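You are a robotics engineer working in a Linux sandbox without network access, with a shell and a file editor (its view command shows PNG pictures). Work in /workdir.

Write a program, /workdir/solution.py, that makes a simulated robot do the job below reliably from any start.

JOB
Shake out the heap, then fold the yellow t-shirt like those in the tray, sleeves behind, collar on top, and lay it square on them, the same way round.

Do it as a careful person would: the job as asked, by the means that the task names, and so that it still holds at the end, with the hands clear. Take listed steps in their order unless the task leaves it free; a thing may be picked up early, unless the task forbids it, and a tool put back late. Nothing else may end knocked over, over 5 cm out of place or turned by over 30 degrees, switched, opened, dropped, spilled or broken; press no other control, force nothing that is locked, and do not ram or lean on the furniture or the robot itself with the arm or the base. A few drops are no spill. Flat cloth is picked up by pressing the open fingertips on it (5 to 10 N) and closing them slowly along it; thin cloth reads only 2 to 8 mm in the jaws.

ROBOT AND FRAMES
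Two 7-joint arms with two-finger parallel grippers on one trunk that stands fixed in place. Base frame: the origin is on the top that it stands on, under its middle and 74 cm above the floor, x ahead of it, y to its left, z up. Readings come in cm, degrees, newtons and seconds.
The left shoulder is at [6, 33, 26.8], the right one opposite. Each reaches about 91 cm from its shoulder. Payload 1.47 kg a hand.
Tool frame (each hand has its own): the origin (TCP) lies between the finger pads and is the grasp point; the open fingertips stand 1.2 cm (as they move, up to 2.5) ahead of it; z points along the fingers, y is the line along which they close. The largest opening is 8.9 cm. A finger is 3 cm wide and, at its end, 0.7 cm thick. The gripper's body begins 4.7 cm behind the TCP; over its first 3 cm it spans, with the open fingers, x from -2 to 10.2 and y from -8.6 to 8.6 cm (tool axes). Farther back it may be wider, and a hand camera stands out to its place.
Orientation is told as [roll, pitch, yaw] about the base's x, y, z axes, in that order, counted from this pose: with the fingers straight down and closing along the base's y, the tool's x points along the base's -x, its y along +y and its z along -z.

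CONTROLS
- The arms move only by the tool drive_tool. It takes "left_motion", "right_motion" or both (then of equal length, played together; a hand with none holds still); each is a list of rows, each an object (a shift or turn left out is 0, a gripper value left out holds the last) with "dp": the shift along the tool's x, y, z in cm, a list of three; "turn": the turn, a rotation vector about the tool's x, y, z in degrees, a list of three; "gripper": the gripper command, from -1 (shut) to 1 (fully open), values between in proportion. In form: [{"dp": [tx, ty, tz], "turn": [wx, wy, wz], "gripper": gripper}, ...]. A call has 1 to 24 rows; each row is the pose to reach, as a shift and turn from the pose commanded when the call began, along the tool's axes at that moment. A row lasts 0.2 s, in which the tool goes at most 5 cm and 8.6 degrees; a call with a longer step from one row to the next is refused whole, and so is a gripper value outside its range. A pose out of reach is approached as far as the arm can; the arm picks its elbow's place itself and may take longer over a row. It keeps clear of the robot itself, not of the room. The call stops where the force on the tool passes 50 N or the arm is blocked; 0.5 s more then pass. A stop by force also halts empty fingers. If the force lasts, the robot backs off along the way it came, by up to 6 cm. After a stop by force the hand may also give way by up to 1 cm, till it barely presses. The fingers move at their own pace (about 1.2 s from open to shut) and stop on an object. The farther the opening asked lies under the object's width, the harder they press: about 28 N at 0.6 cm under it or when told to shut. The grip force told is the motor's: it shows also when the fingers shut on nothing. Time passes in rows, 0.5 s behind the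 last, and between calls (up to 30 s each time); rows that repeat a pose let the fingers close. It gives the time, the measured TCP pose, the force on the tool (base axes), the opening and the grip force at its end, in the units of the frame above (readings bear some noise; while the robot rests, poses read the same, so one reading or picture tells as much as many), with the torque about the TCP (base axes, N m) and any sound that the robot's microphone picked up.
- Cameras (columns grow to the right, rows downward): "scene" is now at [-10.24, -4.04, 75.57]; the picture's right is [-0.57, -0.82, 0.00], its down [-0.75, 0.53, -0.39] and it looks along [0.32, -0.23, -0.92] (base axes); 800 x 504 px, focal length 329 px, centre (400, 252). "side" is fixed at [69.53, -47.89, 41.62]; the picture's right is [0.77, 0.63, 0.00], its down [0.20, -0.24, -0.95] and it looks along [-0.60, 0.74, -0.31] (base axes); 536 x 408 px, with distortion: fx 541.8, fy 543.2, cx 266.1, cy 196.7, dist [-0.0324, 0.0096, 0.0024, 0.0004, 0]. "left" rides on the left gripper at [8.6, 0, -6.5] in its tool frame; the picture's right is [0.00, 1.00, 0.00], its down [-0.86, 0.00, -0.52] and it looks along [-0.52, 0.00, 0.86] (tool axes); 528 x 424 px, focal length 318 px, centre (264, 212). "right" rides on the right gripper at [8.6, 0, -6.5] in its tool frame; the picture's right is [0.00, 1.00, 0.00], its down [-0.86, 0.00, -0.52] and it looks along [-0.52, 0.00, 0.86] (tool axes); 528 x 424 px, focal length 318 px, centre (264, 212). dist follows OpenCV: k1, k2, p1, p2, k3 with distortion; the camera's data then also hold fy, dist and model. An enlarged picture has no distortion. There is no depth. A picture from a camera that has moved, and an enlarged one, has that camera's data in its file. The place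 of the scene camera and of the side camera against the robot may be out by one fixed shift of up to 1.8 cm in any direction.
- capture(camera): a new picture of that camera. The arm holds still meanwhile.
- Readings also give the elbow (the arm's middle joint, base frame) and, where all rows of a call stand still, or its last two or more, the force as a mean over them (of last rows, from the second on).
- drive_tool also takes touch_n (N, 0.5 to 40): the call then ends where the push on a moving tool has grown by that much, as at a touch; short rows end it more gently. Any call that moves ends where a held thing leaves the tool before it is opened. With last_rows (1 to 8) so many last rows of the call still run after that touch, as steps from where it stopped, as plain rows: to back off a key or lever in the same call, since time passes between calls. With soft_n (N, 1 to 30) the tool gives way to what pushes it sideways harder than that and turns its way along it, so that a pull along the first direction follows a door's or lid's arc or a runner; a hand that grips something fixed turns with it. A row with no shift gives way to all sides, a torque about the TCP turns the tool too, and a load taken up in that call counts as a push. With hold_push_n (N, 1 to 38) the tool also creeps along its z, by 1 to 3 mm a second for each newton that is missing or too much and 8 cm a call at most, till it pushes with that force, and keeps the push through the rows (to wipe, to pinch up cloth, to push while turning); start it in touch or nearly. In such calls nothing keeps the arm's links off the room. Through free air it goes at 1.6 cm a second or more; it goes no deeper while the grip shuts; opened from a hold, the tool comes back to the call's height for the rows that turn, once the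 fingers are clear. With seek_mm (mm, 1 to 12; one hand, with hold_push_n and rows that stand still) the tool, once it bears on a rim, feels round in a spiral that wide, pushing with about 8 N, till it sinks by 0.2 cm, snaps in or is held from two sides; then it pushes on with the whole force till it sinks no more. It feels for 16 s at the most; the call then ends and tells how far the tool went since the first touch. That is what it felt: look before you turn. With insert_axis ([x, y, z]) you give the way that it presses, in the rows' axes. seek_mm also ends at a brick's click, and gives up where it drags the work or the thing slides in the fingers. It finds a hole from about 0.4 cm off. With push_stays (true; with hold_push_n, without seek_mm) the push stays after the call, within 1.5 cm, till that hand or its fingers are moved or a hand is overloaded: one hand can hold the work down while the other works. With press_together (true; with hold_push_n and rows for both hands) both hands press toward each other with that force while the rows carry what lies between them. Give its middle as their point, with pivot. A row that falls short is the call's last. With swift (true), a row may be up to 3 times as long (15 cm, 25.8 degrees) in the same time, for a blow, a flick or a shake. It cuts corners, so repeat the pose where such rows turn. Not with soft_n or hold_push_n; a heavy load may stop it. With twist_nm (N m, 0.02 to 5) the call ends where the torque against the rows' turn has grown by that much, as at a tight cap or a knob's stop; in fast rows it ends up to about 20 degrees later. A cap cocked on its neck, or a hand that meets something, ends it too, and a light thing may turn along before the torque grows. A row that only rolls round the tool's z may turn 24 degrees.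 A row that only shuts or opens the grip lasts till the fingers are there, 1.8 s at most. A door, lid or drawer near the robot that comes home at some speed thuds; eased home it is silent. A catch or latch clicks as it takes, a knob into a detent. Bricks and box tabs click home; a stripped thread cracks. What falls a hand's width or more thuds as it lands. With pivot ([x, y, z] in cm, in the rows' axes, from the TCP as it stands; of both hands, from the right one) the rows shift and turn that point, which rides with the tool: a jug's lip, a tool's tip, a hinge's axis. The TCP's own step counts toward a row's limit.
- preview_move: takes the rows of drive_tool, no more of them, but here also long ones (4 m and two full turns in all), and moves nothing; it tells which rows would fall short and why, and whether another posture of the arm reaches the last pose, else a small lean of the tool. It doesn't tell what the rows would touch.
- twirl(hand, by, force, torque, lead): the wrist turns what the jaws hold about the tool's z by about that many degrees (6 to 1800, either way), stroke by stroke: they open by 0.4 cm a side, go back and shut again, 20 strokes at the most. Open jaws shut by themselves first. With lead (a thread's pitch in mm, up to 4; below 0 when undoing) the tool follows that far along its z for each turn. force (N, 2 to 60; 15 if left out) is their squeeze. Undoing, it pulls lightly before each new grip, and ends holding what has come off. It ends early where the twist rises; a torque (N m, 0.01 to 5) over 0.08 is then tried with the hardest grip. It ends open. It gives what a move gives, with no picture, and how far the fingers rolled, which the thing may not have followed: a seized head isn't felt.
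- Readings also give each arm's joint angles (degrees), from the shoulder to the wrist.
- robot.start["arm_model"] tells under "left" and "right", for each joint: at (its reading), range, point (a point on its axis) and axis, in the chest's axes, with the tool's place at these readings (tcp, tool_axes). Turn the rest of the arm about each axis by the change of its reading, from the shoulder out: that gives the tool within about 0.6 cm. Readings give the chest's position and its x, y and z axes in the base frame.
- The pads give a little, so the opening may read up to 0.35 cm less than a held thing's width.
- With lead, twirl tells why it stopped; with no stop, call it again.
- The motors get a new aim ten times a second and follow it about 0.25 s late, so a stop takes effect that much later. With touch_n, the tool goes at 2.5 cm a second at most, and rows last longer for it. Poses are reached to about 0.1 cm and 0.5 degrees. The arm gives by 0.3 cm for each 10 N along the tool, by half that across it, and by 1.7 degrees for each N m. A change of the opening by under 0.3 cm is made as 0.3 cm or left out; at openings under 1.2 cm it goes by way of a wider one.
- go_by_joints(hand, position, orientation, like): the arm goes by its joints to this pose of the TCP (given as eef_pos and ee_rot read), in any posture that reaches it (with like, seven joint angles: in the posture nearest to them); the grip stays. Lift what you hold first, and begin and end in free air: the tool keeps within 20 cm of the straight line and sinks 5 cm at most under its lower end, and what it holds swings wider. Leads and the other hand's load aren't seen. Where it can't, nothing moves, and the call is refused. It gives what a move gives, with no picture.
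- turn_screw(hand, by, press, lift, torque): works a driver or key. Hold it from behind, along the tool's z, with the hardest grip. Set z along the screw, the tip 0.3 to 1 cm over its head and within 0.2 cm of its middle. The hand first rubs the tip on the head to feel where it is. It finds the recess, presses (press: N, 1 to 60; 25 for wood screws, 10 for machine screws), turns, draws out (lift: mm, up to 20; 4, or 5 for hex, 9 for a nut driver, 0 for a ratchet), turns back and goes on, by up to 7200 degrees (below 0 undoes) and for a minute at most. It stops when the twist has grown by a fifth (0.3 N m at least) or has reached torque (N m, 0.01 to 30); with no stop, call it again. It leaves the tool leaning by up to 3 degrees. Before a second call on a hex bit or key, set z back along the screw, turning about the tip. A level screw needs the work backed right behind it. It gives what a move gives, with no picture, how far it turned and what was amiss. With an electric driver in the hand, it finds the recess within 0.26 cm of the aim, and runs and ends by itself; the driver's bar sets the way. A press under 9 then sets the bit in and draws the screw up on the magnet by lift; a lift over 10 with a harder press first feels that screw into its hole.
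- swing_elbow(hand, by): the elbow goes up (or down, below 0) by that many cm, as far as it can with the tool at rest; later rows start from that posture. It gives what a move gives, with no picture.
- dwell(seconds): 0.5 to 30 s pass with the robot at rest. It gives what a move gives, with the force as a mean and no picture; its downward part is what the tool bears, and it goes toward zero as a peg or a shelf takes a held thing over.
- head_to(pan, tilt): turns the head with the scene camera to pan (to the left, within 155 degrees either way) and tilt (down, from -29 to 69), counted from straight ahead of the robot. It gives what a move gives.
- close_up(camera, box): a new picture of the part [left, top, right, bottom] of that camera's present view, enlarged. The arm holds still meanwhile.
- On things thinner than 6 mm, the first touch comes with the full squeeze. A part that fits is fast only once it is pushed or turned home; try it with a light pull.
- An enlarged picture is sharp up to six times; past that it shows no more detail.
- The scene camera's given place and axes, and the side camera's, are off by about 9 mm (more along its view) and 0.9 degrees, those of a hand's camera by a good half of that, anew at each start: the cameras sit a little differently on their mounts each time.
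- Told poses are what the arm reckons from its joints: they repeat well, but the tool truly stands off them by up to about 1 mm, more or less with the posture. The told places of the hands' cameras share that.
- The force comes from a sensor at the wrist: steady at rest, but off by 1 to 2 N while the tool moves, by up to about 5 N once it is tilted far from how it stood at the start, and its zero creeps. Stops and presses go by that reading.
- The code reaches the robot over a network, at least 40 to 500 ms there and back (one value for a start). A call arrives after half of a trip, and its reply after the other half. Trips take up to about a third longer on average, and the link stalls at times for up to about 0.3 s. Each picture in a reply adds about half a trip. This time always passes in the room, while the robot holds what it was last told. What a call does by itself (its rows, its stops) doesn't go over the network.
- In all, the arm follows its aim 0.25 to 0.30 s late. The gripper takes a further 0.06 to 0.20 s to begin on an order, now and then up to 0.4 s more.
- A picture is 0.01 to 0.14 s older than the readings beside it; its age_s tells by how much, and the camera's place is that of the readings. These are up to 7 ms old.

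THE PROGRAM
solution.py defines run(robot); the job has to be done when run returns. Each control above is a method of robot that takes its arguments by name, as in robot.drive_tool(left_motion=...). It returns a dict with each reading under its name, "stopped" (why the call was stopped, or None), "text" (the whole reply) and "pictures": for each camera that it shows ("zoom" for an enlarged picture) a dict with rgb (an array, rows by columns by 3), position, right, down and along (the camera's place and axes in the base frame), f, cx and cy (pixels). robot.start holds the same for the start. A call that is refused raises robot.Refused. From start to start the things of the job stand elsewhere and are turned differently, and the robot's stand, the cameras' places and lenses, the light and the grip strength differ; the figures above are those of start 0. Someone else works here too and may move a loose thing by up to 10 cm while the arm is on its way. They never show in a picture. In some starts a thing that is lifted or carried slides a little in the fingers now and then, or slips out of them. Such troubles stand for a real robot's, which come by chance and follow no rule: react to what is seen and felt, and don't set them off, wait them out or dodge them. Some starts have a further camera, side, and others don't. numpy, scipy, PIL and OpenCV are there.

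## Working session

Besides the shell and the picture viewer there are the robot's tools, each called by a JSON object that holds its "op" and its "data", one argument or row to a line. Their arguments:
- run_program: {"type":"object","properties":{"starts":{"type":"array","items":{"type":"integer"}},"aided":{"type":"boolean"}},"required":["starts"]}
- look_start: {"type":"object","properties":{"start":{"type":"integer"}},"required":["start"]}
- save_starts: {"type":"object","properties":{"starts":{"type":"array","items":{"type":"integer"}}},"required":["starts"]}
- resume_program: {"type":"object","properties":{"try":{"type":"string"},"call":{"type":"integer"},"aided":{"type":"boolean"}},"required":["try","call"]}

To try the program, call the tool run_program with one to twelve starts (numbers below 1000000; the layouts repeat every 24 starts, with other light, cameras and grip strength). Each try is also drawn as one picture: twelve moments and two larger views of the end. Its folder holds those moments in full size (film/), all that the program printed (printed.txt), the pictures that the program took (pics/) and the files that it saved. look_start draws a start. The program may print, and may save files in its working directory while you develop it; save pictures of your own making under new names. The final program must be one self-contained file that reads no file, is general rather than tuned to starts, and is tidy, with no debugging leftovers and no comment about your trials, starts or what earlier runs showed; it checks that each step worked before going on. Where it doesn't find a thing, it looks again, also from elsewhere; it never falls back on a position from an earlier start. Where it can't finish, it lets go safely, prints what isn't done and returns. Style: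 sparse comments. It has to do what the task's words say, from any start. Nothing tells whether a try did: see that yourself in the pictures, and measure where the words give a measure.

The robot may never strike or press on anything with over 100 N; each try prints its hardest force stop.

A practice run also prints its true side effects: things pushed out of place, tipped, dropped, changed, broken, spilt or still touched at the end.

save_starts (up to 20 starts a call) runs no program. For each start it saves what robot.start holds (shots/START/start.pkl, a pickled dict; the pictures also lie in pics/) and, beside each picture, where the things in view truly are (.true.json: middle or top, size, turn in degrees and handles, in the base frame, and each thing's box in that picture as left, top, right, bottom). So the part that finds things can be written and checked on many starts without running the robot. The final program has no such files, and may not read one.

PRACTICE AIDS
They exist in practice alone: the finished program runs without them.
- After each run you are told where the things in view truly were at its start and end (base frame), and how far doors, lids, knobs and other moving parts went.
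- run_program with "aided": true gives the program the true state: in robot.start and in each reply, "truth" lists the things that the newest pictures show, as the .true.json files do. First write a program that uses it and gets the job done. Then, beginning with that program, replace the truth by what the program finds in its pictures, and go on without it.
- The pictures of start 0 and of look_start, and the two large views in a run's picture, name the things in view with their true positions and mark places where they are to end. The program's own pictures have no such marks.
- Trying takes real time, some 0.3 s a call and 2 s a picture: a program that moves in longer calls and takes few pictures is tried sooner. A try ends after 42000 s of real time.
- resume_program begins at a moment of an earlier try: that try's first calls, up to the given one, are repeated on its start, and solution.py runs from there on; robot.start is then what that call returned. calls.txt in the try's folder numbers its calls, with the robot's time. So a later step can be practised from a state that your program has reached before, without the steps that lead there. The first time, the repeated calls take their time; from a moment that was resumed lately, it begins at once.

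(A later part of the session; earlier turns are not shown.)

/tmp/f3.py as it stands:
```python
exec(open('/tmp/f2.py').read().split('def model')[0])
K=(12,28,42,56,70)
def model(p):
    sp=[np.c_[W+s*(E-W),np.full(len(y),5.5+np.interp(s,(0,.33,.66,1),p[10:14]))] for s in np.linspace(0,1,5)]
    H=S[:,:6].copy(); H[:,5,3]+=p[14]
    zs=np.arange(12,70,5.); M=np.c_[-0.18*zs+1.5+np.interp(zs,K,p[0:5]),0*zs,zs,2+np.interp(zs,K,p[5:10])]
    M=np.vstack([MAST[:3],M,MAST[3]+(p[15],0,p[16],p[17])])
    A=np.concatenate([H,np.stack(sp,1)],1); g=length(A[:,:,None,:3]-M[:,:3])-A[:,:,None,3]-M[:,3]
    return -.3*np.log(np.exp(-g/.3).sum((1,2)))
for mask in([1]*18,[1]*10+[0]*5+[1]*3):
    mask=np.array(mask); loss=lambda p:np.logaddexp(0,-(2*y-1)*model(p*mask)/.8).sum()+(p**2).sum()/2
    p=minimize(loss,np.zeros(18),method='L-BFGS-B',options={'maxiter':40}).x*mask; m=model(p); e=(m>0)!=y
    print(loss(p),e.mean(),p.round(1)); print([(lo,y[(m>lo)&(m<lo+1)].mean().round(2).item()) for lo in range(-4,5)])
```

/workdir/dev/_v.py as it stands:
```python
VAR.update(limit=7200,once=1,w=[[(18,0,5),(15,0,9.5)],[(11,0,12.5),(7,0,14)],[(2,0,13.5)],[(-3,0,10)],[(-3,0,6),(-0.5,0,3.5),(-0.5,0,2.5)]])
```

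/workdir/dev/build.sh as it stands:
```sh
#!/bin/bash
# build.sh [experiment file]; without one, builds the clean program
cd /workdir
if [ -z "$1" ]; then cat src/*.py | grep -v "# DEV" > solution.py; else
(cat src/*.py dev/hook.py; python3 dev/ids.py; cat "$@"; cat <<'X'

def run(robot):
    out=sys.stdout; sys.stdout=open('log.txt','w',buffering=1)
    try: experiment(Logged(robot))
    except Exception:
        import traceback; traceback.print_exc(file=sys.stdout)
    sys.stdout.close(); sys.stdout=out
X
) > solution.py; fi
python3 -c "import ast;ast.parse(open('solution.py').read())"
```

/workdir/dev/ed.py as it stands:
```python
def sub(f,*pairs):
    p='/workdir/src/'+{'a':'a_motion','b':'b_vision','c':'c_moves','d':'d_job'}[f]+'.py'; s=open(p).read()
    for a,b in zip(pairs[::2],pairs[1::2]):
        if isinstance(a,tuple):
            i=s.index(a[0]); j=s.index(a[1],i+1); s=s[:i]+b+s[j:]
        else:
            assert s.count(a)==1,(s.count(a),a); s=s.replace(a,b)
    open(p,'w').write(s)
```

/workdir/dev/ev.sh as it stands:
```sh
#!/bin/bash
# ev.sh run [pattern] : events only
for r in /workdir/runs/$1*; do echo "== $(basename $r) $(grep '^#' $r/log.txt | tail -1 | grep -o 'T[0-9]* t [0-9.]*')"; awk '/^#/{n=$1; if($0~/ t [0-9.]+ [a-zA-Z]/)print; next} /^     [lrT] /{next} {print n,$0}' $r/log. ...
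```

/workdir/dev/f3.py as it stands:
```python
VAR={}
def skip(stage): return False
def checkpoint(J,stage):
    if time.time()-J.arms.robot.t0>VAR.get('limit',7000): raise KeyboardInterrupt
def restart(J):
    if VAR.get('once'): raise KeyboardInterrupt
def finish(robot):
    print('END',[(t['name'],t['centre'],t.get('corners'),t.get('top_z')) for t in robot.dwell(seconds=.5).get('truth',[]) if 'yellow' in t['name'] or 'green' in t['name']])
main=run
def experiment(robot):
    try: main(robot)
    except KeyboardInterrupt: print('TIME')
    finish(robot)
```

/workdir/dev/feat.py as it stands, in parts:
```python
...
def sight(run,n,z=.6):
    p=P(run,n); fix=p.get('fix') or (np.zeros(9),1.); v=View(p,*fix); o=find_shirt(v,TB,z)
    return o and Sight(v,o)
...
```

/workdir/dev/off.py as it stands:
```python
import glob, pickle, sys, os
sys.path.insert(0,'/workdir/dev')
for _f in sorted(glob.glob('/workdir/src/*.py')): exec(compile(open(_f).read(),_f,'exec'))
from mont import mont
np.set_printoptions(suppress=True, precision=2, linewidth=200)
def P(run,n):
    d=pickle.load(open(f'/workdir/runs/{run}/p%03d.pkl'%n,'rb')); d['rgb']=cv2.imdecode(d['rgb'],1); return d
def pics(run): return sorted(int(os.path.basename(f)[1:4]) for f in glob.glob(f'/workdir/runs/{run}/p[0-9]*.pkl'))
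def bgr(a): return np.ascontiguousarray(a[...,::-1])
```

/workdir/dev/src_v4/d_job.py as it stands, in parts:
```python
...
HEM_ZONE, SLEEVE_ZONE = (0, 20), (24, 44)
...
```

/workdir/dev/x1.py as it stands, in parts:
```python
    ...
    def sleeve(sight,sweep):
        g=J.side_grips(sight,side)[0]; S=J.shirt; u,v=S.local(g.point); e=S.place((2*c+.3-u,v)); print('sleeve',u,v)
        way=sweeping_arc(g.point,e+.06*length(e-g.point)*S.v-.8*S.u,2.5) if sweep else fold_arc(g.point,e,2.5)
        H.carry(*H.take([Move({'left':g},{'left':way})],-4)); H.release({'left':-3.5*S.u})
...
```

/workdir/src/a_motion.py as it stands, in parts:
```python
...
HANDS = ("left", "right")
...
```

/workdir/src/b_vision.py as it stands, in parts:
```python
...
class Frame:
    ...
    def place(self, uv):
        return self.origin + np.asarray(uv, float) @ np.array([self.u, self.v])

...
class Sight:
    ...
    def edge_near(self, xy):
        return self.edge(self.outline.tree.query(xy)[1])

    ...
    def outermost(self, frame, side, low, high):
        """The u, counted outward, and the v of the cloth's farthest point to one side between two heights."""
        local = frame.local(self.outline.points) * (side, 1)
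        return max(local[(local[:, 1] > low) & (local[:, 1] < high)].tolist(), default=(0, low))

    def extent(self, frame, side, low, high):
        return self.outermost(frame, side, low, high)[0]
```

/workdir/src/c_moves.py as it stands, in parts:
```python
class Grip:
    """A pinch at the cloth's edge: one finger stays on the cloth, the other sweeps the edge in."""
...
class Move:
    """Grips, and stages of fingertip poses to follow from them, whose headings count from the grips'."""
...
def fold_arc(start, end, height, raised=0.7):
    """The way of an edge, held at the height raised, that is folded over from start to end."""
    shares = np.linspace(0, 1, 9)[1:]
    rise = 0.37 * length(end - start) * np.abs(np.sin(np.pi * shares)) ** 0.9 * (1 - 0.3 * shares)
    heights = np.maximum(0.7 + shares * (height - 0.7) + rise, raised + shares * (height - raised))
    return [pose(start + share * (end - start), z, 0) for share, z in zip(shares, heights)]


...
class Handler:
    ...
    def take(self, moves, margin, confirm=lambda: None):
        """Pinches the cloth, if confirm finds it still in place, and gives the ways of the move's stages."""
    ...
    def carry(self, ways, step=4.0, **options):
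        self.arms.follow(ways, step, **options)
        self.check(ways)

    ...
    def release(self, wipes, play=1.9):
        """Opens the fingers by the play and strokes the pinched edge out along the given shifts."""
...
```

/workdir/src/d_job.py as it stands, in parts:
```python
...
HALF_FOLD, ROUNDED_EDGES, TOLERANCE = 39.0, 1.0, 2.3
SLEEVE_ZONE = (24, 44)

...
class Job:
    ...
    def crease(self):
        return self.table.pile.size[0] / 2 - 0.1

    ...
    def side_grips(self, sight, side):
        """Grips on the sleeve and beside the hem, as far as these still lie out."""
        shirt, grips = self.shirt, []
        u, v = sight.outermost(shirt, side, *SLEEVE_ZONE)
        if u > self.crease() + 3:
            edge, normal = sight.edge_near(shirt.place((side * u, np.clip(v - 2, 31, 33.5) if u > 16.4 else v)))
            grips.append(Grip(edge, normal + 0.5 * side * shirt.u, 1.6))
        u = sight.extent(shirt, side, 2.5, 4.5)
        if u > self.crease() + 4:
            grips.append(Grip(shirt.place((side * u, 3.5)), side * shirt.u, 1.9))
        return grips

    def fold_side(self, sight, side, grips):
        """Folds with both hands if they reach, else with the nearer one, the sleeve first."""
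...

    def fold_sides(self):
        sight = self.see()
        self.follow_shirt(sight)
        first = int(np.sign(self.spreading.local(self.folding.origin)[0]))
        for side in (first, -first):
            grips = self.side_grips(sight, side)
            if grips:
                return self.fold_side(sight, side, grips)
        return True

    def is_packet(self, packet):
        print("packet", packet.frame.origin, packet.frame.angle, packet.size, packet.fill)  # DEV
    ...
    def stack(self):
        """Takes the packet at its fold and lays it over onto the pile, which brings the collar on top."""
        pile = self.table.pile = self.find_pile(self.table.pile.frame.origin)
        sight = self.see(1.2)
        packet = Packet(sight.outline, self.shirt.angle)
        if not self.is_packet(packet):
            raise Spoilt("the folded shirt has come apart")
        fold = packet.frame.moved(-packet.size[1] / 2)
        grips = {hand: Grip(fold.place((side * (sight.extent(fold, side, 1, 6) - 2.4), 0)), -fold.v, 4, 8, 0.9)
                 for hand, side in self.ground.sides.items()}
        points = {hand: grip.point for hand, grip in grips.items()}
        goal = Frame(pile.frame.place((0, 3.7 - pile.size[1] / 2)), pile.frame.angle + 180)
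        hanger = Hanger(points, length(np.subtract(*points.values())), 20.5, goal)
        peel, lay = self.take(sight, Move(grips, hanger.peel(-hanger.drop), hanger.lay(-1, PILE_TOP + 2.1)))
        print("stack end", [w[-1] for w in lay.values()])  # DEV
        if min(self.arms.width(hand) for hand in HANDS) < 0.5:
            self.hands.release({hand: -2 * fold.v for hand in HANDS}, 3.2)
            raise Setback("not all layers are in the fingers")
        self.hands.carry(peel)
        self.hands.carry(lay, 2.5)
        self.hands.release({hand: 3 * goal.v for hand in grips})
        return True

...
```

```bash
cd /workdir; for r in 031 032 033; do dev/ev.sh $r 'at |fit|sleeve|RESUME' 260 | head -30; done; dev/ev.sh 030 'fit|side ' 200 | head -130
```

```text
== 031_start36 T174 t 207.3
 RESUME 030_start36 123 {'limit': 7200, 'v': 9, 'deep': 1.0, 'up': 1.0, 'go': 1, 'once': 1}
#127 fit [-22.9 5.7] 185.40 0.16 0.44 [[9.2, 9.7, 9.9, 10.0], [16.0, 16.0, 21.2, 20.4]]
#138 fit [-23. 5.3] 185.80 0.27 1.27 [[8.6, 9.2, 9.2, 9.3], [9.3, 12.0, 19.1, 19.1]]
#138 sleeve 17.46 31.00
#143 J.arms.park(True); sight=J.see(); J.follow_shirt(sight); sleeve(sight,0)
#143 File "solution.py", line 1535, in sleeve
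== 032_start36 T250 t 221.4
 RESUME 030_start36 123 {'limit': 7200, 'z': (1.1, 0.5), 'once': 1}
#127 fit [-23. 5.7] 185.42 0.15 0.44 [[9.2, 9.7, 9.8, 10.0], [16.0, 16.0, 21.2, 20.4]]
#127 sleeve 19.07 30.53
#138 fit [-23.1 5.6] 186.13 0.18 0.75 [[8.9, 9.4, 9.4, 9.5], [12.7, 9.6, 8.3, 8.7]]
#144 fit [-23. 4.7] 184.57 0.37 2.23 [[8.2, 9.1, 9.4, 9.5], [8.6, 8.2, 8.3, 8.6]]
#151 fit [-23. 4.4] 184.00 0.43 2.76 [[7.9, 9.0, 9.4, 9.5], [7.4, 8.1, 8.3, 8.5]]
#153 fit [-23. 4.4] 183.99 0.43 2.75 [[7.9, 9.0, 9.4, 9.5], [7.4, 8.1, 8.3, 8.5]]
== 033_start36 T255 t 226.2
 RESUME 030_start36 123 {'limit': 7200, 'once': 1, 'w': [[(18, 0, 5), (15, 0, 9.5)], [(11, 0, 12.5), (7, 0, 14)], [(2, 0, 13.5)], [(-3, 0, 10)], [(-3, 0, 6), (-0.5, 0, 3.5), (-0.5, 0, 2.5)]]}
#127 fit [-23. 5.7] 185.42 0.15 0.44 [[9.2, 9.7, 9.8, 10.0], [16.0, 16.0, 21.2, 20.4]]
#127 sleeve 19.07 30.53
#133 at (15, 0, 9.5) [[15.2, 0.6, 1.6], [-2.6, 0.7, 1.9], [-5.8, 36.0, 1.7], [16.1, 29.9, 6.1], [-0.3, 42.7, 0.2]]
#134 at (7, 0, 14) [[15.8, 3.6, 1.5], [-1.9, 1.1, 1.8], [-5.8, 36.0, 1.7], [9.0, 30.0, 11.4], [-0.3, 42.7, 0.2]]
#135 at (2, 0, 13.5) [[15.6, 5.3, 1.5], [-1.8, 1.2, 1.8], [-5.8, 36.0, 1.7], [4.0, 30.2, 10.7], [-0.3, 42.7, 0.2]]
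#136 at (-3, 0, 10) [[14.8, 5.9, 2.2], [-1.7, 1.3, 1.8], [-5.8, 36.0, 1.7], [-0.6, 30.5, 7.6], [-0.3, 42.7, 0.2]]
#137 at (-0.5, 0, 2.5) [[15.3, 6.5, 1.5], [-1.6, 1.3, 1.8], [-5.9, 36.1, 1.8], [2.1, 30.4, 1.8], [-0.3, 42.7, 0.2]]
#139 at rel [[15.4, 6.5, 1.5], [-1.7, 1.3, 1.8], [-5.9, 36.1, 1.7], [0.8, 30.3, 3.0], [-0.3, 42.7, 0.2]]
#142 fit [-23. 4.6] 184.80 0.63 2.56 [[7.7, 8.9, 9.2, 9.3], [14.2, 15.3, 6.5, 6.5]]
#150 at touch [[3.6, 0.8, 2.7], [-0.9, 1.1, 1.8], [-5.3, 35.9, 1.7], [1.4, 29.3, 2.9], [0.2, 42.5, 0.2]]
#154 fit [-23.3 5.5] 186.87 0.47 1.66 [[8.5, 9.1, 9.1, 9.0], [9.0, 7.2, 6.8, 6.9]]
== 030_start15 T7239 t 475.7
#103 fit [-23.8 16.6] 179.91 0.15 0.55 [[16.1, 16.3, 18.5, 18.9], [16.2, 16.3, 19.9, 20.2]]
#110 side -1 ['right', 'left'] [([-16.8, 32. ]), ([-14.2, 3.5])] 9.13 9.49
#120 fit [-23.1 7.3] 179.17 0.22 0.60 [[9.4, 9.5, 9.7, 10.1], [15.9, 16.0, 22.0, 22.0]]
#127 side 1 ['left'] [([20.1, 31.8]), ([14. , 3.5])] 0 9.32
#133 fit [-23.1 6.8] 178.97 0.24 0.67 [[8.9, 9.0, 9.3, 9.7], [13.2, 11.1, 8.6, 9.0]]
#135 fit [-23. 6.3] 178.26 0.37 0.83 [[8.4, 8.8, 9.2, 9.6], [13.2, 11.3, 8.6, 8.9]]
#150 fit [-23.6 6.6] 177.33 0.60 1.67 [[8.9, 9.4, 10.1, 10.4], [13.6, 11.2, 8.0, 8.0]]
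#163 fit [-23.7 2.7] 172.26 10.98 23.17 [[0.0, 0.0, 10.6, 11.1], [0.0, 0.0, 8.5, 10.7]]
#313 fit [-23.9 16.2] 180.03 0.16 0.45 [[15.8, 15.7, 18.3, 19.0], [15.9, 15.8, 18.7, 18.7]]
#320 side -1 ['right', 'left'] [([-17.1, 33.5]), ([-13.9, 3.5])] 8.71 9.49
== 030_start16 T4574 t 296.6
#102 fit [-27.5 20.7] 192.38 0.18 0.69 [[16.3, 16.3, 19.8, 19.5], [16.4, 16.2, 20.5, 20.3]]
#109 side -1 ['right', 'left'] [([-18.1, 31.1]), ([-14.3, 3.5])] 8.94 9.44
#119 fit [-24.7 11.7] 191.03 0.17 0.55 [[9.5, 9.5, 9.2, 9.6], [15.9, 15.9, 23.8, 23.3]]
#126 side 1 ['left'] [([22.1, 31.4]), ([14. , 3.5])] 0 9.71
#133 fit [-24.8 12. ] 191.51 0.18 0.60 [[9.8, 9.7, 9.3, 9.6], [9.1, 9.0, 9.1, 9.5]]
#135 fit [-24.6 11.7] 191.20 0.29 0.80 [[9.4, 9.4, 9.1, 9.4], [9.3, 9.2, 9.3, 9.6]]
== 030_start18 T5162 t 431.8
#73 fit [20.5 7.2] 1.65 0.23 0.91 [[16.1, 16.1, 20.0, 19.4], [16.0, 16.1, 20.9, 19.8]]
#80 side 1 ['right', 'left'] [([18.6, 30.4]), ([14.1, 3.5])] 8.75 9.72
#90 fit [19.9 -1.8] 3.23 0.22 0.84 [[16.0, 16.0, 23.8, 23.7], [9.3, 9.6, 9.3, 9.3]]
#103 side -1 ['left', 'right'] [([-22.1, 31.3]), ([-14.1, 3.5])] 0.0 10.12
#109 fit [19.6 -0.8] 2.24 0.15 0.42 [[9.2, 10.1, 10.2, 10.2], [10.0, 10.2, 9.8, 9.7]]
#111 fit [19.3 -1.2] 2.77 0.26 0.67 [[9.5, 10.2, 10.2, 10.2], [9.6, 9.9, 9.5, 9.6]]
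== 030_start23 T4799 t 323.5
#103 fit [-29.7 23.8] 197.46 0.32 0.58 [[16.0, 16.3, 19.6, 19.9], [16.2, 16.3, 20.4, 20.3]]
#110 side -1 ['right', 'left'] [([-18. , 32.2]), ([-14.1, 3.5])] 9.19 9.57
#120 fit [-25.6 15. ] 195.65 0.29 0.69 [[9.3, 9.4, 9.2, 9.2], [15.9, 16.1, 22.7, 22.7]]
#127 side 1 ['left'] [([21. , 31.3]), ([13.9, 3.5])] 0 9.97
#134 fit [-25.5 14.8] 195.43 0.30 0.68 [[9.2, 9.3, 9.2, 9.3], [11.1, 10.4, 9.8, 9.7]]
#136 fit [-25.3 14.6] 195.12 0.44 0.86 [[9.0, 9.1, 9.0, 9.2], [11.2, 10.5, 9.8, 9.6]]
== 030_start24 T7270 t 525.0
== 030_start27 T4466 t 287.4
#72 fit [21.2 15.1] -5.56 0.18 0.69 [[16.4, 16.3, 19.8, 19.7], [16.3, 16.4, 21.4, 20.3]]
#79 side 1 ['right', 'left'] [([19.6, 30.4]), ([14.4, 3.5])] 9.05 9.49
#89 fit [19.5 5.9] -3.60 0.22 0.79 [[15.9, 16.0, 23.9, 23.9], [9.7, 10.0, 9.6, 9.8]]
#96 side -1 ['left', 'right'] [([-22.1, 31.5]), ([-14. , 3.5])] 0.0 9.44
#102 fit [19.3 6. ] -4.21 0.15 0.52 [[8.9, 9.3, 9.7, 9.8], [9.8, 10.0, 9.5, 9.5]]
#104 fit [19. 6.2] -4.55 0.24 0.61 [[8.7, 9.2, 9.7, 9.8], [9.8, 10.0, 9.4, 9.4]]
== 030_start32 T7842 t 621.8
#103 fit [-24.9 16.7] 185.86 0.18 0.53 [[16.2, 16.3, 18.7, 19.4], [16.3, 16.3, 20.7, 19.8]]
#110 side -1 ['right', 'left'] [([-17.5, 33.6]), ([-14.3, 3.5])] 9.27 9.44
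#120 fit [-23. 7.3] 184.55 0.17 0.56 [[9.5, 9.5, 9.2, 9.1], [15.9, 16.0, 24.2, 24.5]]
#127 side 1 ['left'] [([22.5, 31.9]), ([13.9, 3.5])] 0 9.81
#133 fit [-23. 7.3] 184.54 0.17 0.48 [[9.5, 9.5, 9.3, 9.1], [10.3, 9.8, 9.3, 9.5]]
#135 fit [-22.9 7.2] 184.43 0.30 0.68 [[9.4, 9.4, 9.2, 9.0], [10.3, 9.8, 9.2, 9.4]]
== 030_start36 T7265 t 405.4
#106 fit [-24.6 15.2] 186.47 0.15 0.56 [[16.3, 16.2, 18.8, 18.9], [16.3, 16.4, 20.5, 20.0]]
#113 side -1 ['right', 'left'] [([-17.2, 33.6]), ([-14.4, 3.5])] 9.20 9.41
#123 fit [-23. 5.7] 185.42 0.16 0.44 [[9.2, 9.7, 9.9, 10.0], [16.0, 16.0, 21.2, 20.4]]
#130 side 1 ['left'] [([19. , 30.7]), ([14.1, 3.5])] 0 9.25
#136 fit [-23.1 5.7] 186.34 0.19 0.75 [[9.0, 9.5, 9.5, 9.5], [12.8, 9.6, 8.1, 8.6]]
#138 fit [-23. 5.6] 186.56 0.30 1.09 [[8.8, 9.2, 9.1, 9.1], [12.8, 9.7, 8.3, 8.7]]
== 030_start44 T4208 t 262.6
#70 fit [21.8 13.3] -5.59 0.32 1.01 [[16.0, 16.0, 20.4, 19.2], [16.1, 16.1, 19.0, 18.8]]
#77 side 1 ['right', 'left'] [([17. , 30.9]), ([14.1, 3.5])] 8.81 9.68
#87 fit [20. 4.2] -3.78 0.38 1.06 [[16.0, 16.0, 22.7, 22.4], [9.4, 9.3, 8.9, 9.0]]
#100 side -1 ['left', 'right'] [([-21.1, 31. ]), ([-14.1, 3.5])] 0.0 10.08
#106 fit [19.6 4. ] -4.26 0.18 0.48 [[10.1, 10.5, 10.3, 10.2], [9.2, 9.0, 8.5, 8.4]]
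#108 fit [19.3 4.1] -4.41 0.24 0.66 [[10.0, 10.4, 10.3, 10.1], [9.2, 9.0, 8.4, 8.3]]
== 030_start46 T4772 t 262.1
#86 fit [30. 22.9] -10.42 0.35 1.06 [[15.9, 15.8, 20.0, 19.2], [15.8, 15.8, 20.8, 20.9]]
#93 side 1 ['right', 'left'] [([19., 32.]), ([13.9, 3.5])] 9.56 9.40
#103 fit [26.9 13.1] -6.83 0.15 0.60 [[15.8, 16.0, 24.3, 24.4], [8.7, 8.7, 8.4, 8.3]]
#116 side -1 ['left', 'right'] [([-22.5, 31.9]), ([-13.9, 3.5])] 0.0 9.80
#122 fit [26.6 12.5] -6.32 0.20 0.74 [[10.5, 10.6, 10.7, 10.5], [8.1, 8.1, 8.0, 8.0]]
#124 fit [26.3 12.4] -6.37 0.16 0.74 [[10.5, 10.6, 10.6, 10.4], [8.0, 8.0, 7.9, 7.9]]
== 030_start57 T7223 t 636.3
#72 fit [29.6 15.1] -4.91 0.62 1.86 [[16.3, 16.1, 20.2, 20.2], [16.3, 16.4, 18.0, 18.5]]
#79 side 1 ['right', 'left'] [([16.6, 33. ]), ([14.3, 3.5])] 9.02 9.43
#89 fit [28.2 6.8] -6.37 0.26 0.82 [[15.9, 16.1, 23.7, 24.3], [9.0, 9.4, 9.1, 8.8]]
#102 side -1 ['left', 'right'] [([-22. , 32.2]), ([-14. , 3.5])] -0.0 9.82
#108 fit [27.9 6.8] -7.19 0.16 0.60 [[9.2, 9.9, 10.3, 10.6], [8.8, 9.0, 8.5, 8.2]]
#110 fit [27.4 6.6] -6.99 0.24 0.72 [[9.3, 9.9, 10.3, 10.6], [8.5, 8.8, 8.4, 8.1]]
== 030_start6 T4937 t 331.8
#103 fit [-25.1 16.8] 188.42 0.15 0.60 [[16.3, 16.2, 20.0, 20.3], [16.2, 16.2, 20.8, 20.5]]
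#110 side -1 ['right', 'left'] [([-18.5, 33.6]), ([-14.4, 3.5])] 9.38 9.54
#120 fit [-23.1 8. ] 187.54 0.16 0.53 [[9.1, 9.2, 9.0, 9.1], [15.9, 16.0, 23.1, 22.6]]
#127 side 1 ['left'] [([21.5, 30.9]), ([14. , 3.5])] 0 9.94
#133 fit [-23. 7.6] 187.25 0.15 0.58 [[8.6, 8.7, 8.7, 8.7], [10.4, 10.5, 9.6, 9.6]]
#135 fit [-22.9 7.7] 187.49 0.23 0.63 [[8.7, 8.8, 8.7, 8.7], [10.2, 10.3, 9.4, 9.5]]
```

```bash
cd /workdir; cp -r src dev/src_v5; python3 - <<'E'
exec(open('dev/ed.py').read())
sub('d','''        if u > self.crease() + 4:
            grips.append(Grip(shirt.place((side * u, 3.5)), side * shirt.u, 1.9))
        return grips
''','''        if grips and u > self.crease() + 4:
            grips.append(Grip(shirt.place((side * u, 3.5)), side * shirt.u, 1.9))
        return grips
''',
'''    def fold_sides(self):
''','''    def fold_corner(self, sight, side):
        """Folds in a corner of the hem that did not follow the sleeve."""
        shirt = self.shirt
        u, v = sight.outermost(shirt, side, *HEM_ZONE)
        grip = Grip(*sight.edge_near(shirt.place((side * u, v + 2.5))), 1.9)
        grip.opening += 1
        arc = fold_arc(grip.point, shirt.place((side * (2 * self.crease() - 15.2), 3.5)), 1.9)
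        ways, = self.take(sight, *(Move({hand: grip}, {hand: arc}) for hand in HANDS))
        print("corner", side, u, v, list(ways))  # DEV
        self.hands.carry(ways)
        self.hands.release({hand: -3.5 * side * shirt.u for hand in ways})

    def fold_sides(self):
''',
'''                return self.fold_side(sight, side, grips)
''','''                return self.fold_side(sight, side, grips)
            if sight.extent(self.shirt, side, *HEM_ZONE) > self.crease() + 2.4:
                return self.fold_corner(sight, side)
''',
'SLEEVE_ZONE = (24, 44)','HEM_ZONE, SLEEVE_ZONE = (0, 8), (24, 44)')
E
echo "VAR.update(limit=7200,once=1)" > dev/_v.py; dev/build.sh dev/f3.py dev/_rs.py dev/_v.py; cat dev/hook.py
```

```text
import time, pickle, sys
np.set_printoptions(suppress=True, precision=1, linewidth=200)
class Logged:
    def __init__(s, robot):
        s.r=robot; s.start=robot.start; s.Refused=robot.Refused; s.n=0; s.t0=time.time(); s.tr=None
    def __getattr__(s, name):
        def f(**k):
            s.n+=1
            try: o=getattr(s.r,name)(**k)
            except s.Refused as e:
                print(s.n,name,'REFUSED',e); raise
            ex={a:b for a,b in k.items() if not a.endswith('_motion') and a not in('like','position','orientation')}
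            nr=[len(b) for a,b in k.items() if a.endswith('_motion')]
            print('#%d'%s.n,name,nr[:1],ex,'T%.0f'%(time.time()-s.t0),'t',o.get('t'),o.get('stopped') or '',o['text'][:260] if name=='preview_move' else '',flush=True)
            if 'left_eef_pos' in o:
                for h in HANDS:
                    if h+'_motion' in k or k.get('hand')==h:
                        print('    ',h[0],*[o[h+q] for q in('_eef_pos','_ee_rot','_ft_force','_width','_finger_force')],np.round(o[h+'_joint angles']).astype(int))
                for l in o['text'].split('\n'):
                    if not l.startswith(('t:','left_','right_','chest','head','left joints','right joints')): print('     !',l[:300])
            for t in o.get('truth',[]):
                if 'yellow' in t['name'] and name=='drive_tool':
                    q=str([t.get(a) for a in('own_corners','neck','lies_open','top_z')])
                    if q!=s.tr: print('     T',q)
                    s.tr=q
            for c,p in o.get('pictures',{}).items():
                d=dict(p); d['rgb']=cv2.imencode('.png',p['rgb'])[1]; d['truth']=o.get('truth'); d['fix']=globals().get('FIX',lambda:None)()
                pickle.dump(d,open('p%03d.pkl'%s.n,'wb'))
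            return o
        return f
```

{"op": "resume_program", "data": {
  "try": "030_start36",
  "call": 123,
  "aided": true
}}

```text
start 36: the program ran to its end; ended at 310 s after 85 calls; force stops 0; side effects: none; picture: runs/034_start36/film.png
truly, at the start (base frame, cm): yellow t-shirt middle [14.1, -15.7, 3.2], its own corners (two of the hem, then the upper outer ends) [[14.5, -23.6, 0.1], [13.6, -16.4, 0.1], [23.9, -10.8, 0.1], [6.4, -21.2, 0.1]], the middle of its top edge [16.3, -7.3, 0.5], 20% lying open
truly, at the end (base frame, cm): yellow t-shirt middle [-15.7, -26.9, 5.9], its own corners (two of the hem, then the upper outer ends) [[-21.1, -18.9, 5.1], [-11.6, -17.0, 5.1], [-11.0, -21.1, 6.1], [-18.8, -24.6, 5.3]], the middle of its top edge [-18.1, -15.5, 4.8], 27% lying open; folded green t-shirt middle [-16.1, -24.0, 3.6], turned 5.0 degrees; folded blue t-shirt middle [-16.7, -24.0, 1.5], turned 2.0 degrees; clothes tray middle [-16.4, -24.3, 1.3], turned -86.0 degrees
```

```bash
cd /workdir; dev/ev.sh 034 . 220 | head -60; python3 dev/tr.py 034 | head; T=1 python3 dev/se.py 3 600 034_start36:0:9
```

```text
== 034_start36 T1102 t 309.5
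 RESUME 030_start36 123 {'limit': 7200, 'once': 1}
#124 
#124 pile [-16.3 -24. ] 95.92 [18.8 22.8]
#124 table 46.5 84.5 44.0 42.0 place [-24. 6.] 186.0
#124 STAGE <lambda>
#124 STAGE fold_sides
#127 SEE
#127 fit [-23. 5.7] 185.42 0.15 0.44 [[9.2, 9.7, 9.8, 10.0], [16.0, 16.0, 21.2, 20.4]]
#128 take margin 2.94 {'l': ([ -55.7, 23.8, 3.1, -165.9, -1. , 3.9, 3.8])}
#134 widths [0.32]
#134 side 1 ['left'] [([19.1, 30.5]), ([14.1, 3.5])] 0 9.3
#138 STAGE fold_sides
#140 SEE
#140 fit [-23.1 5.5] 185.96 0.17 0.63 [[8.8, 9.4, 9.4, 9.5], [13.5, 10.3, 8.3, 8.8]]
#141 take margin 6.19 {'l': ([ -31.6, 18.1, 2.9, -143. , -2.4, 3.2, 5.1])}
#147 widths [0.36]
#147 corner 1 13.54 4.84 ['left']
#152 STAGE fold_sides
#154 SEE
#154 fit [-23. 5.3] 185.69 0.19 0.64 [[8.7, 9.3, 9.3, 9.5], [8.4, 8.2, 8.3, 8.8]]
#154 STAGE fold_in_half
#156 SEE
#156 packet [-44.7 2.9] -173.69 [18.2 43.6] 0.92
#156 fit [-22.9 5.2] 185.57 0.30 0.83 [[8.5, 9.1, 9.2, 9.4], [8.5, 8.2, 8.3, 8.7]]
#157 take margin 3.12 {'r': ([-22.6, -1.1, 3. , 275.6, -0.7, -7.5, 4.8]), 'l': ([ -23.3, 10.8, 3. , -264.4, 8.5, -4.9, 4.8])}
#163 widths [0.36, 0.43]
#167 STAGE fold_in_half
#169 SEE
#169 packet [-56.9 1.6] 185.21 [18.3 22.1] 0.92
#169 STAGE stack
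#172 pile [-16.2 -23.9] 95.96 [18.8 22.8]
#175 SEE
#175 packet [-56.9 1.6] 185.26 [18.3 22.1] 0.92
#176 take margin 0.50 {'r': ([-45.9, -4.7, 2.8, 95.3, 9.6, -17.1, 6.2]), 'l': ([ -47.2, 9.4, 2.9, -264.7, 7.1, 9.7, 6.2])}
#182 widths [0.79, 0.79]
#182 stack end [([ -8.8, -29.7, 8.6, 186. , 0. , 28. , 0. ]), ([ -23. , -30.4, 7.7, -174. , -30. , 52. , 0. ])]
#187 STAGE pat_down
#192 drive_tool [2] {'touch_n': 3} T920 t 284.7 stopped in row 2 (right hand): the force on the tool changed by as much as was asked; the commanded pose now lies on the row's line, as far along as the tool got 
#192 ! stopped in row 2 (right hand): the force on the tool changed by as much as was asked; the commanded pose now lies on the row's line, as far along as the tool got
#197 drive_tool [2] {'touch_n': 3} T986 t 292.2 stopped in row 2 (right hand): the force on the tool changed by as much as was asked; the commanded pose now lies on the row's line, as far along as the tool got 
#197 ! stopped in row 2 (right hand): the force on the tool changed by as much as was asked; the commanded pose now lies on the row's line, as far along as the tool got
#202 drive_tool [2] {'touch_n': 3} T1060 t 299.8 stopped in row 2 (right hand): the force on the tool changed by as much as was asked; the commanded pose now lies on the row's line, as far along as the tool got 
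#202 ! stopped in row 2 (right hand): the force on the tool changed by as much as was asked; the commanded pose now lies on the row's line, as far along as the tool got
#204 STAGE inspect
#207 SEE
#207 edges [ 0.5 1.3 -0.4 -1.2] 1.98 [18.9 22.5] 0.87
#208 END [('yellow t-shirt', [-15.7, -26.9, 5.9], [[-8.1, -15.4, 5.2], [-26.7, -18.1, 5.6], [-23.2, -37.0, 5.9], [-6.8, -34.8, 6.9]], 8.0), ('folded green t-shirt', [-16.1, -24.0, 3.6], None, None)]
 36 207 ( -8.2 -12.3 5.9) (  8.3 -11.6 6.9) (-10.0   6.8 5.6) (  8.7   7.9 5.2) neck [-1.3  8.6] 4.8 c [ 0.1 -2.9] 5.9 top 8.0 own [[-5, 6], [5, 7], [5, 2], [-3, 0]] est [-0.1  0.1] 1.0
7
```

View /workdir/view/a.jpg

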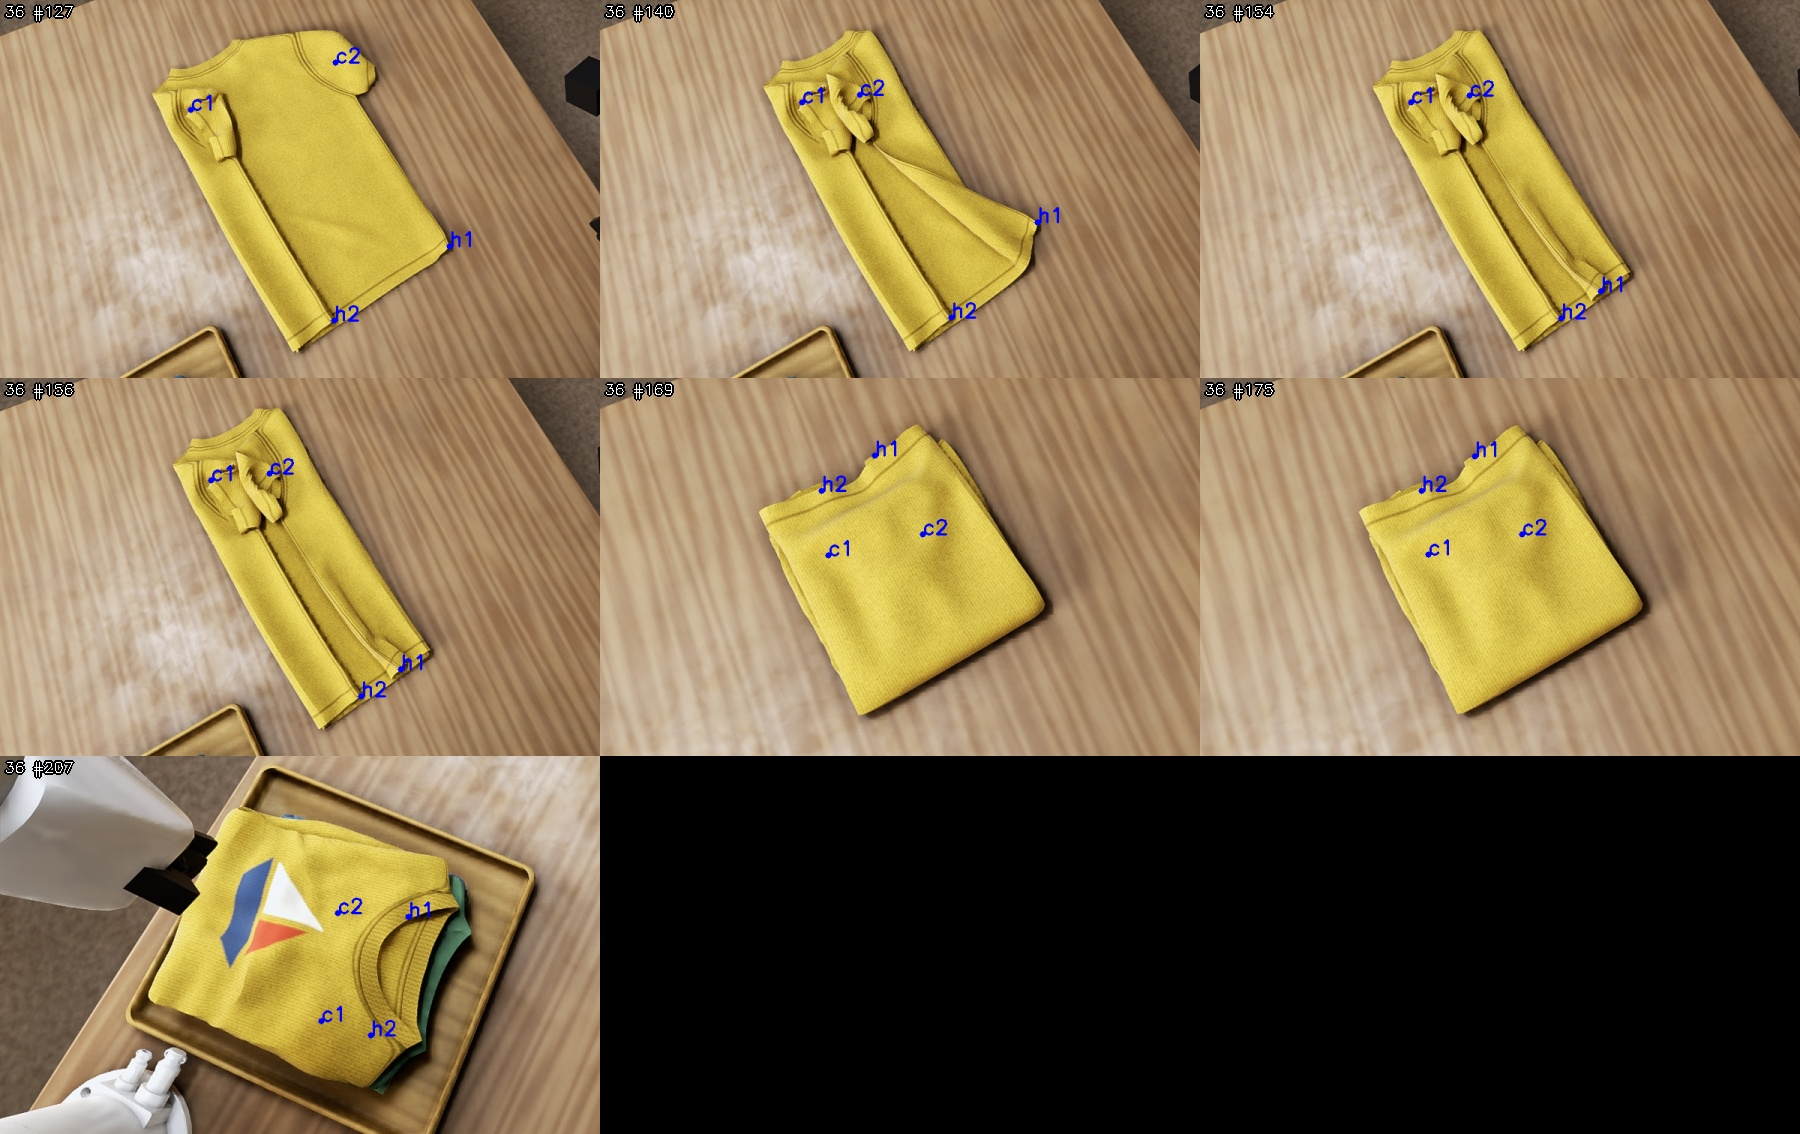

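View /workdir/runs/034_start36/film.png

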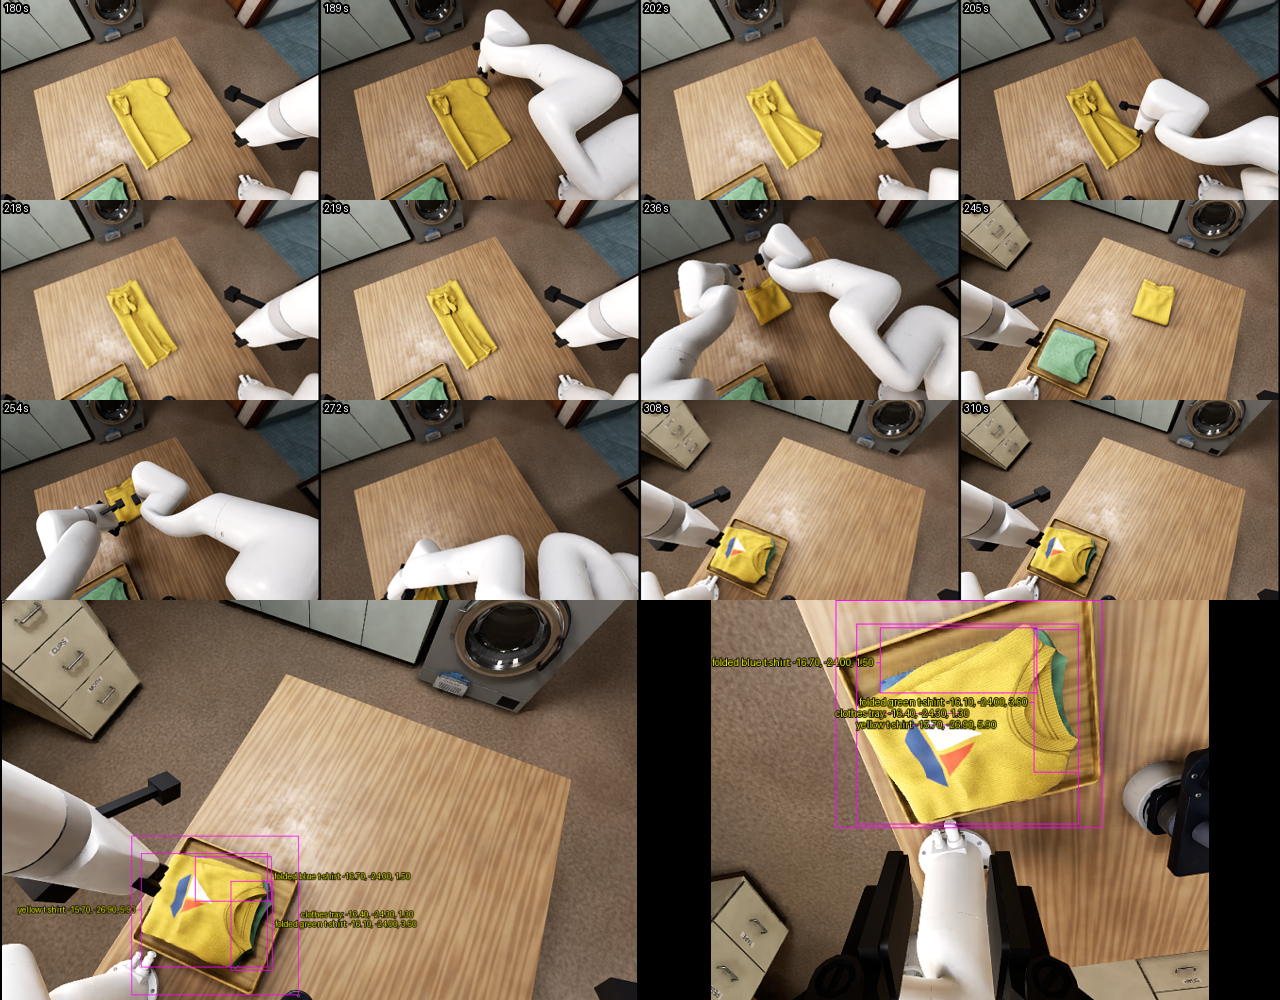

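```bash
cd /workdir; python3 - <<'E'
exec(open('dev/ed.py').read())
sub('d','(0, 3.7 - pile.size[1] / 2)','(0, 4.1 - pile.size[1] / 2)')
E
echo "VAR.update(limit=8000)" > dev/_v.py; dev/build.sh dev/f3.py dev/_v.py; timeout 550 python3 dev/mock.py 2>&1 | head -30
```

```text
STAGE survey
pile [-28.13 -20.11] 85.78573378708958 [18.82 22.59]
calib [0.0, 0.0, 0.0, 0.0, 0.0, 0.0, 0.0, 0.0, 0.0] 0 0
pile [-28.13 -20.11] 85.78573378708958 [18.82 22.59]
table 44.5 62.5 43.5 41.5 place [-18.    7.5] 174.0
STAGE shake_out
hem None False
cuff left 1.0090490746668523 (array([23.32, -7.68]), array([0.6, 0.8]))
cuff right 1.0090490746668523 (array([23.32, -7.68]), array([0.6, 0.8]))
calib [0.0, 0.0, 0.0, 0.0, 0.0, 0.0, 0.0, 0.0, 0.0] 0 0
cuff right 0.9449379833029085 (array([23.96, -8.24]), array([0.61, 0.79]))
take margin 2.074864387512207 {'r': array([ 24.09,  -8.07,   3.05, 142.51,   2.43,   3.17,   4.3 ])}
widths [0.7]
cuff left 0.7918322683533954 (array([-46.7 ,  22.23]), array([-0.35,  0.94]))
take margin 9.791865771696656 {'l': array([ -46.77,   22.43,    3.05, -159.72,   -1.39,    3.75,    4.3 ])}
widths [0.7]
span 46.50058343324415
cuff left 0.3031727197575432 (array([-28.18,  -0.25]), array([ 0.99, -0.1 ]))
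STAGE shake_out
hem [[-28.477748791934793, -3.624173734702107], [-28.485482032929863, 28.11312418041225]] False
take margin 0.7730449850921275 {'r': array([-28.08,  -1.17,   3.05,  90.01,   4.  ,   0.  ,   4.3 ]), 'l': array([ -28.03,   25.46,    3.02, -269.99,    4.  ,   -9.  ,    4.3 ])}
widths [0.7, 0.7]
STAGE shake_out
flat [-17.06  16.45] 174.00317207391964 0.03040369246998286 0.15166326517175172 [24.17977320511065, 24.156165204367873] False
STAGE fold_sides
fit [-17.06  16.45] 174.0079392989152 0.04159987813549942 0.11413073917689782 [[15.9, 15.9, 22.5, 24.2], [15.9, 15.9, 22.5, 24.2]]
take margin 2.4446585178375244 {'r': array([-52.79,  -3.87,   3.1 ,  13.38,   0.93,  -3.89,   3.8 ]), 'l': array([ -22.24,    0.69,    3.07, -185.99,   -0.42,   -3.98,    4.1 ])}
widths [0.7, 0.7]
side -1 ['right', 'left'] [array([-22. ,  34.1]), array([-14. ,   3.5])] 9.002449245079044 9.310551290080806
drawn [-9.  0.] 0.004767224995561037
```

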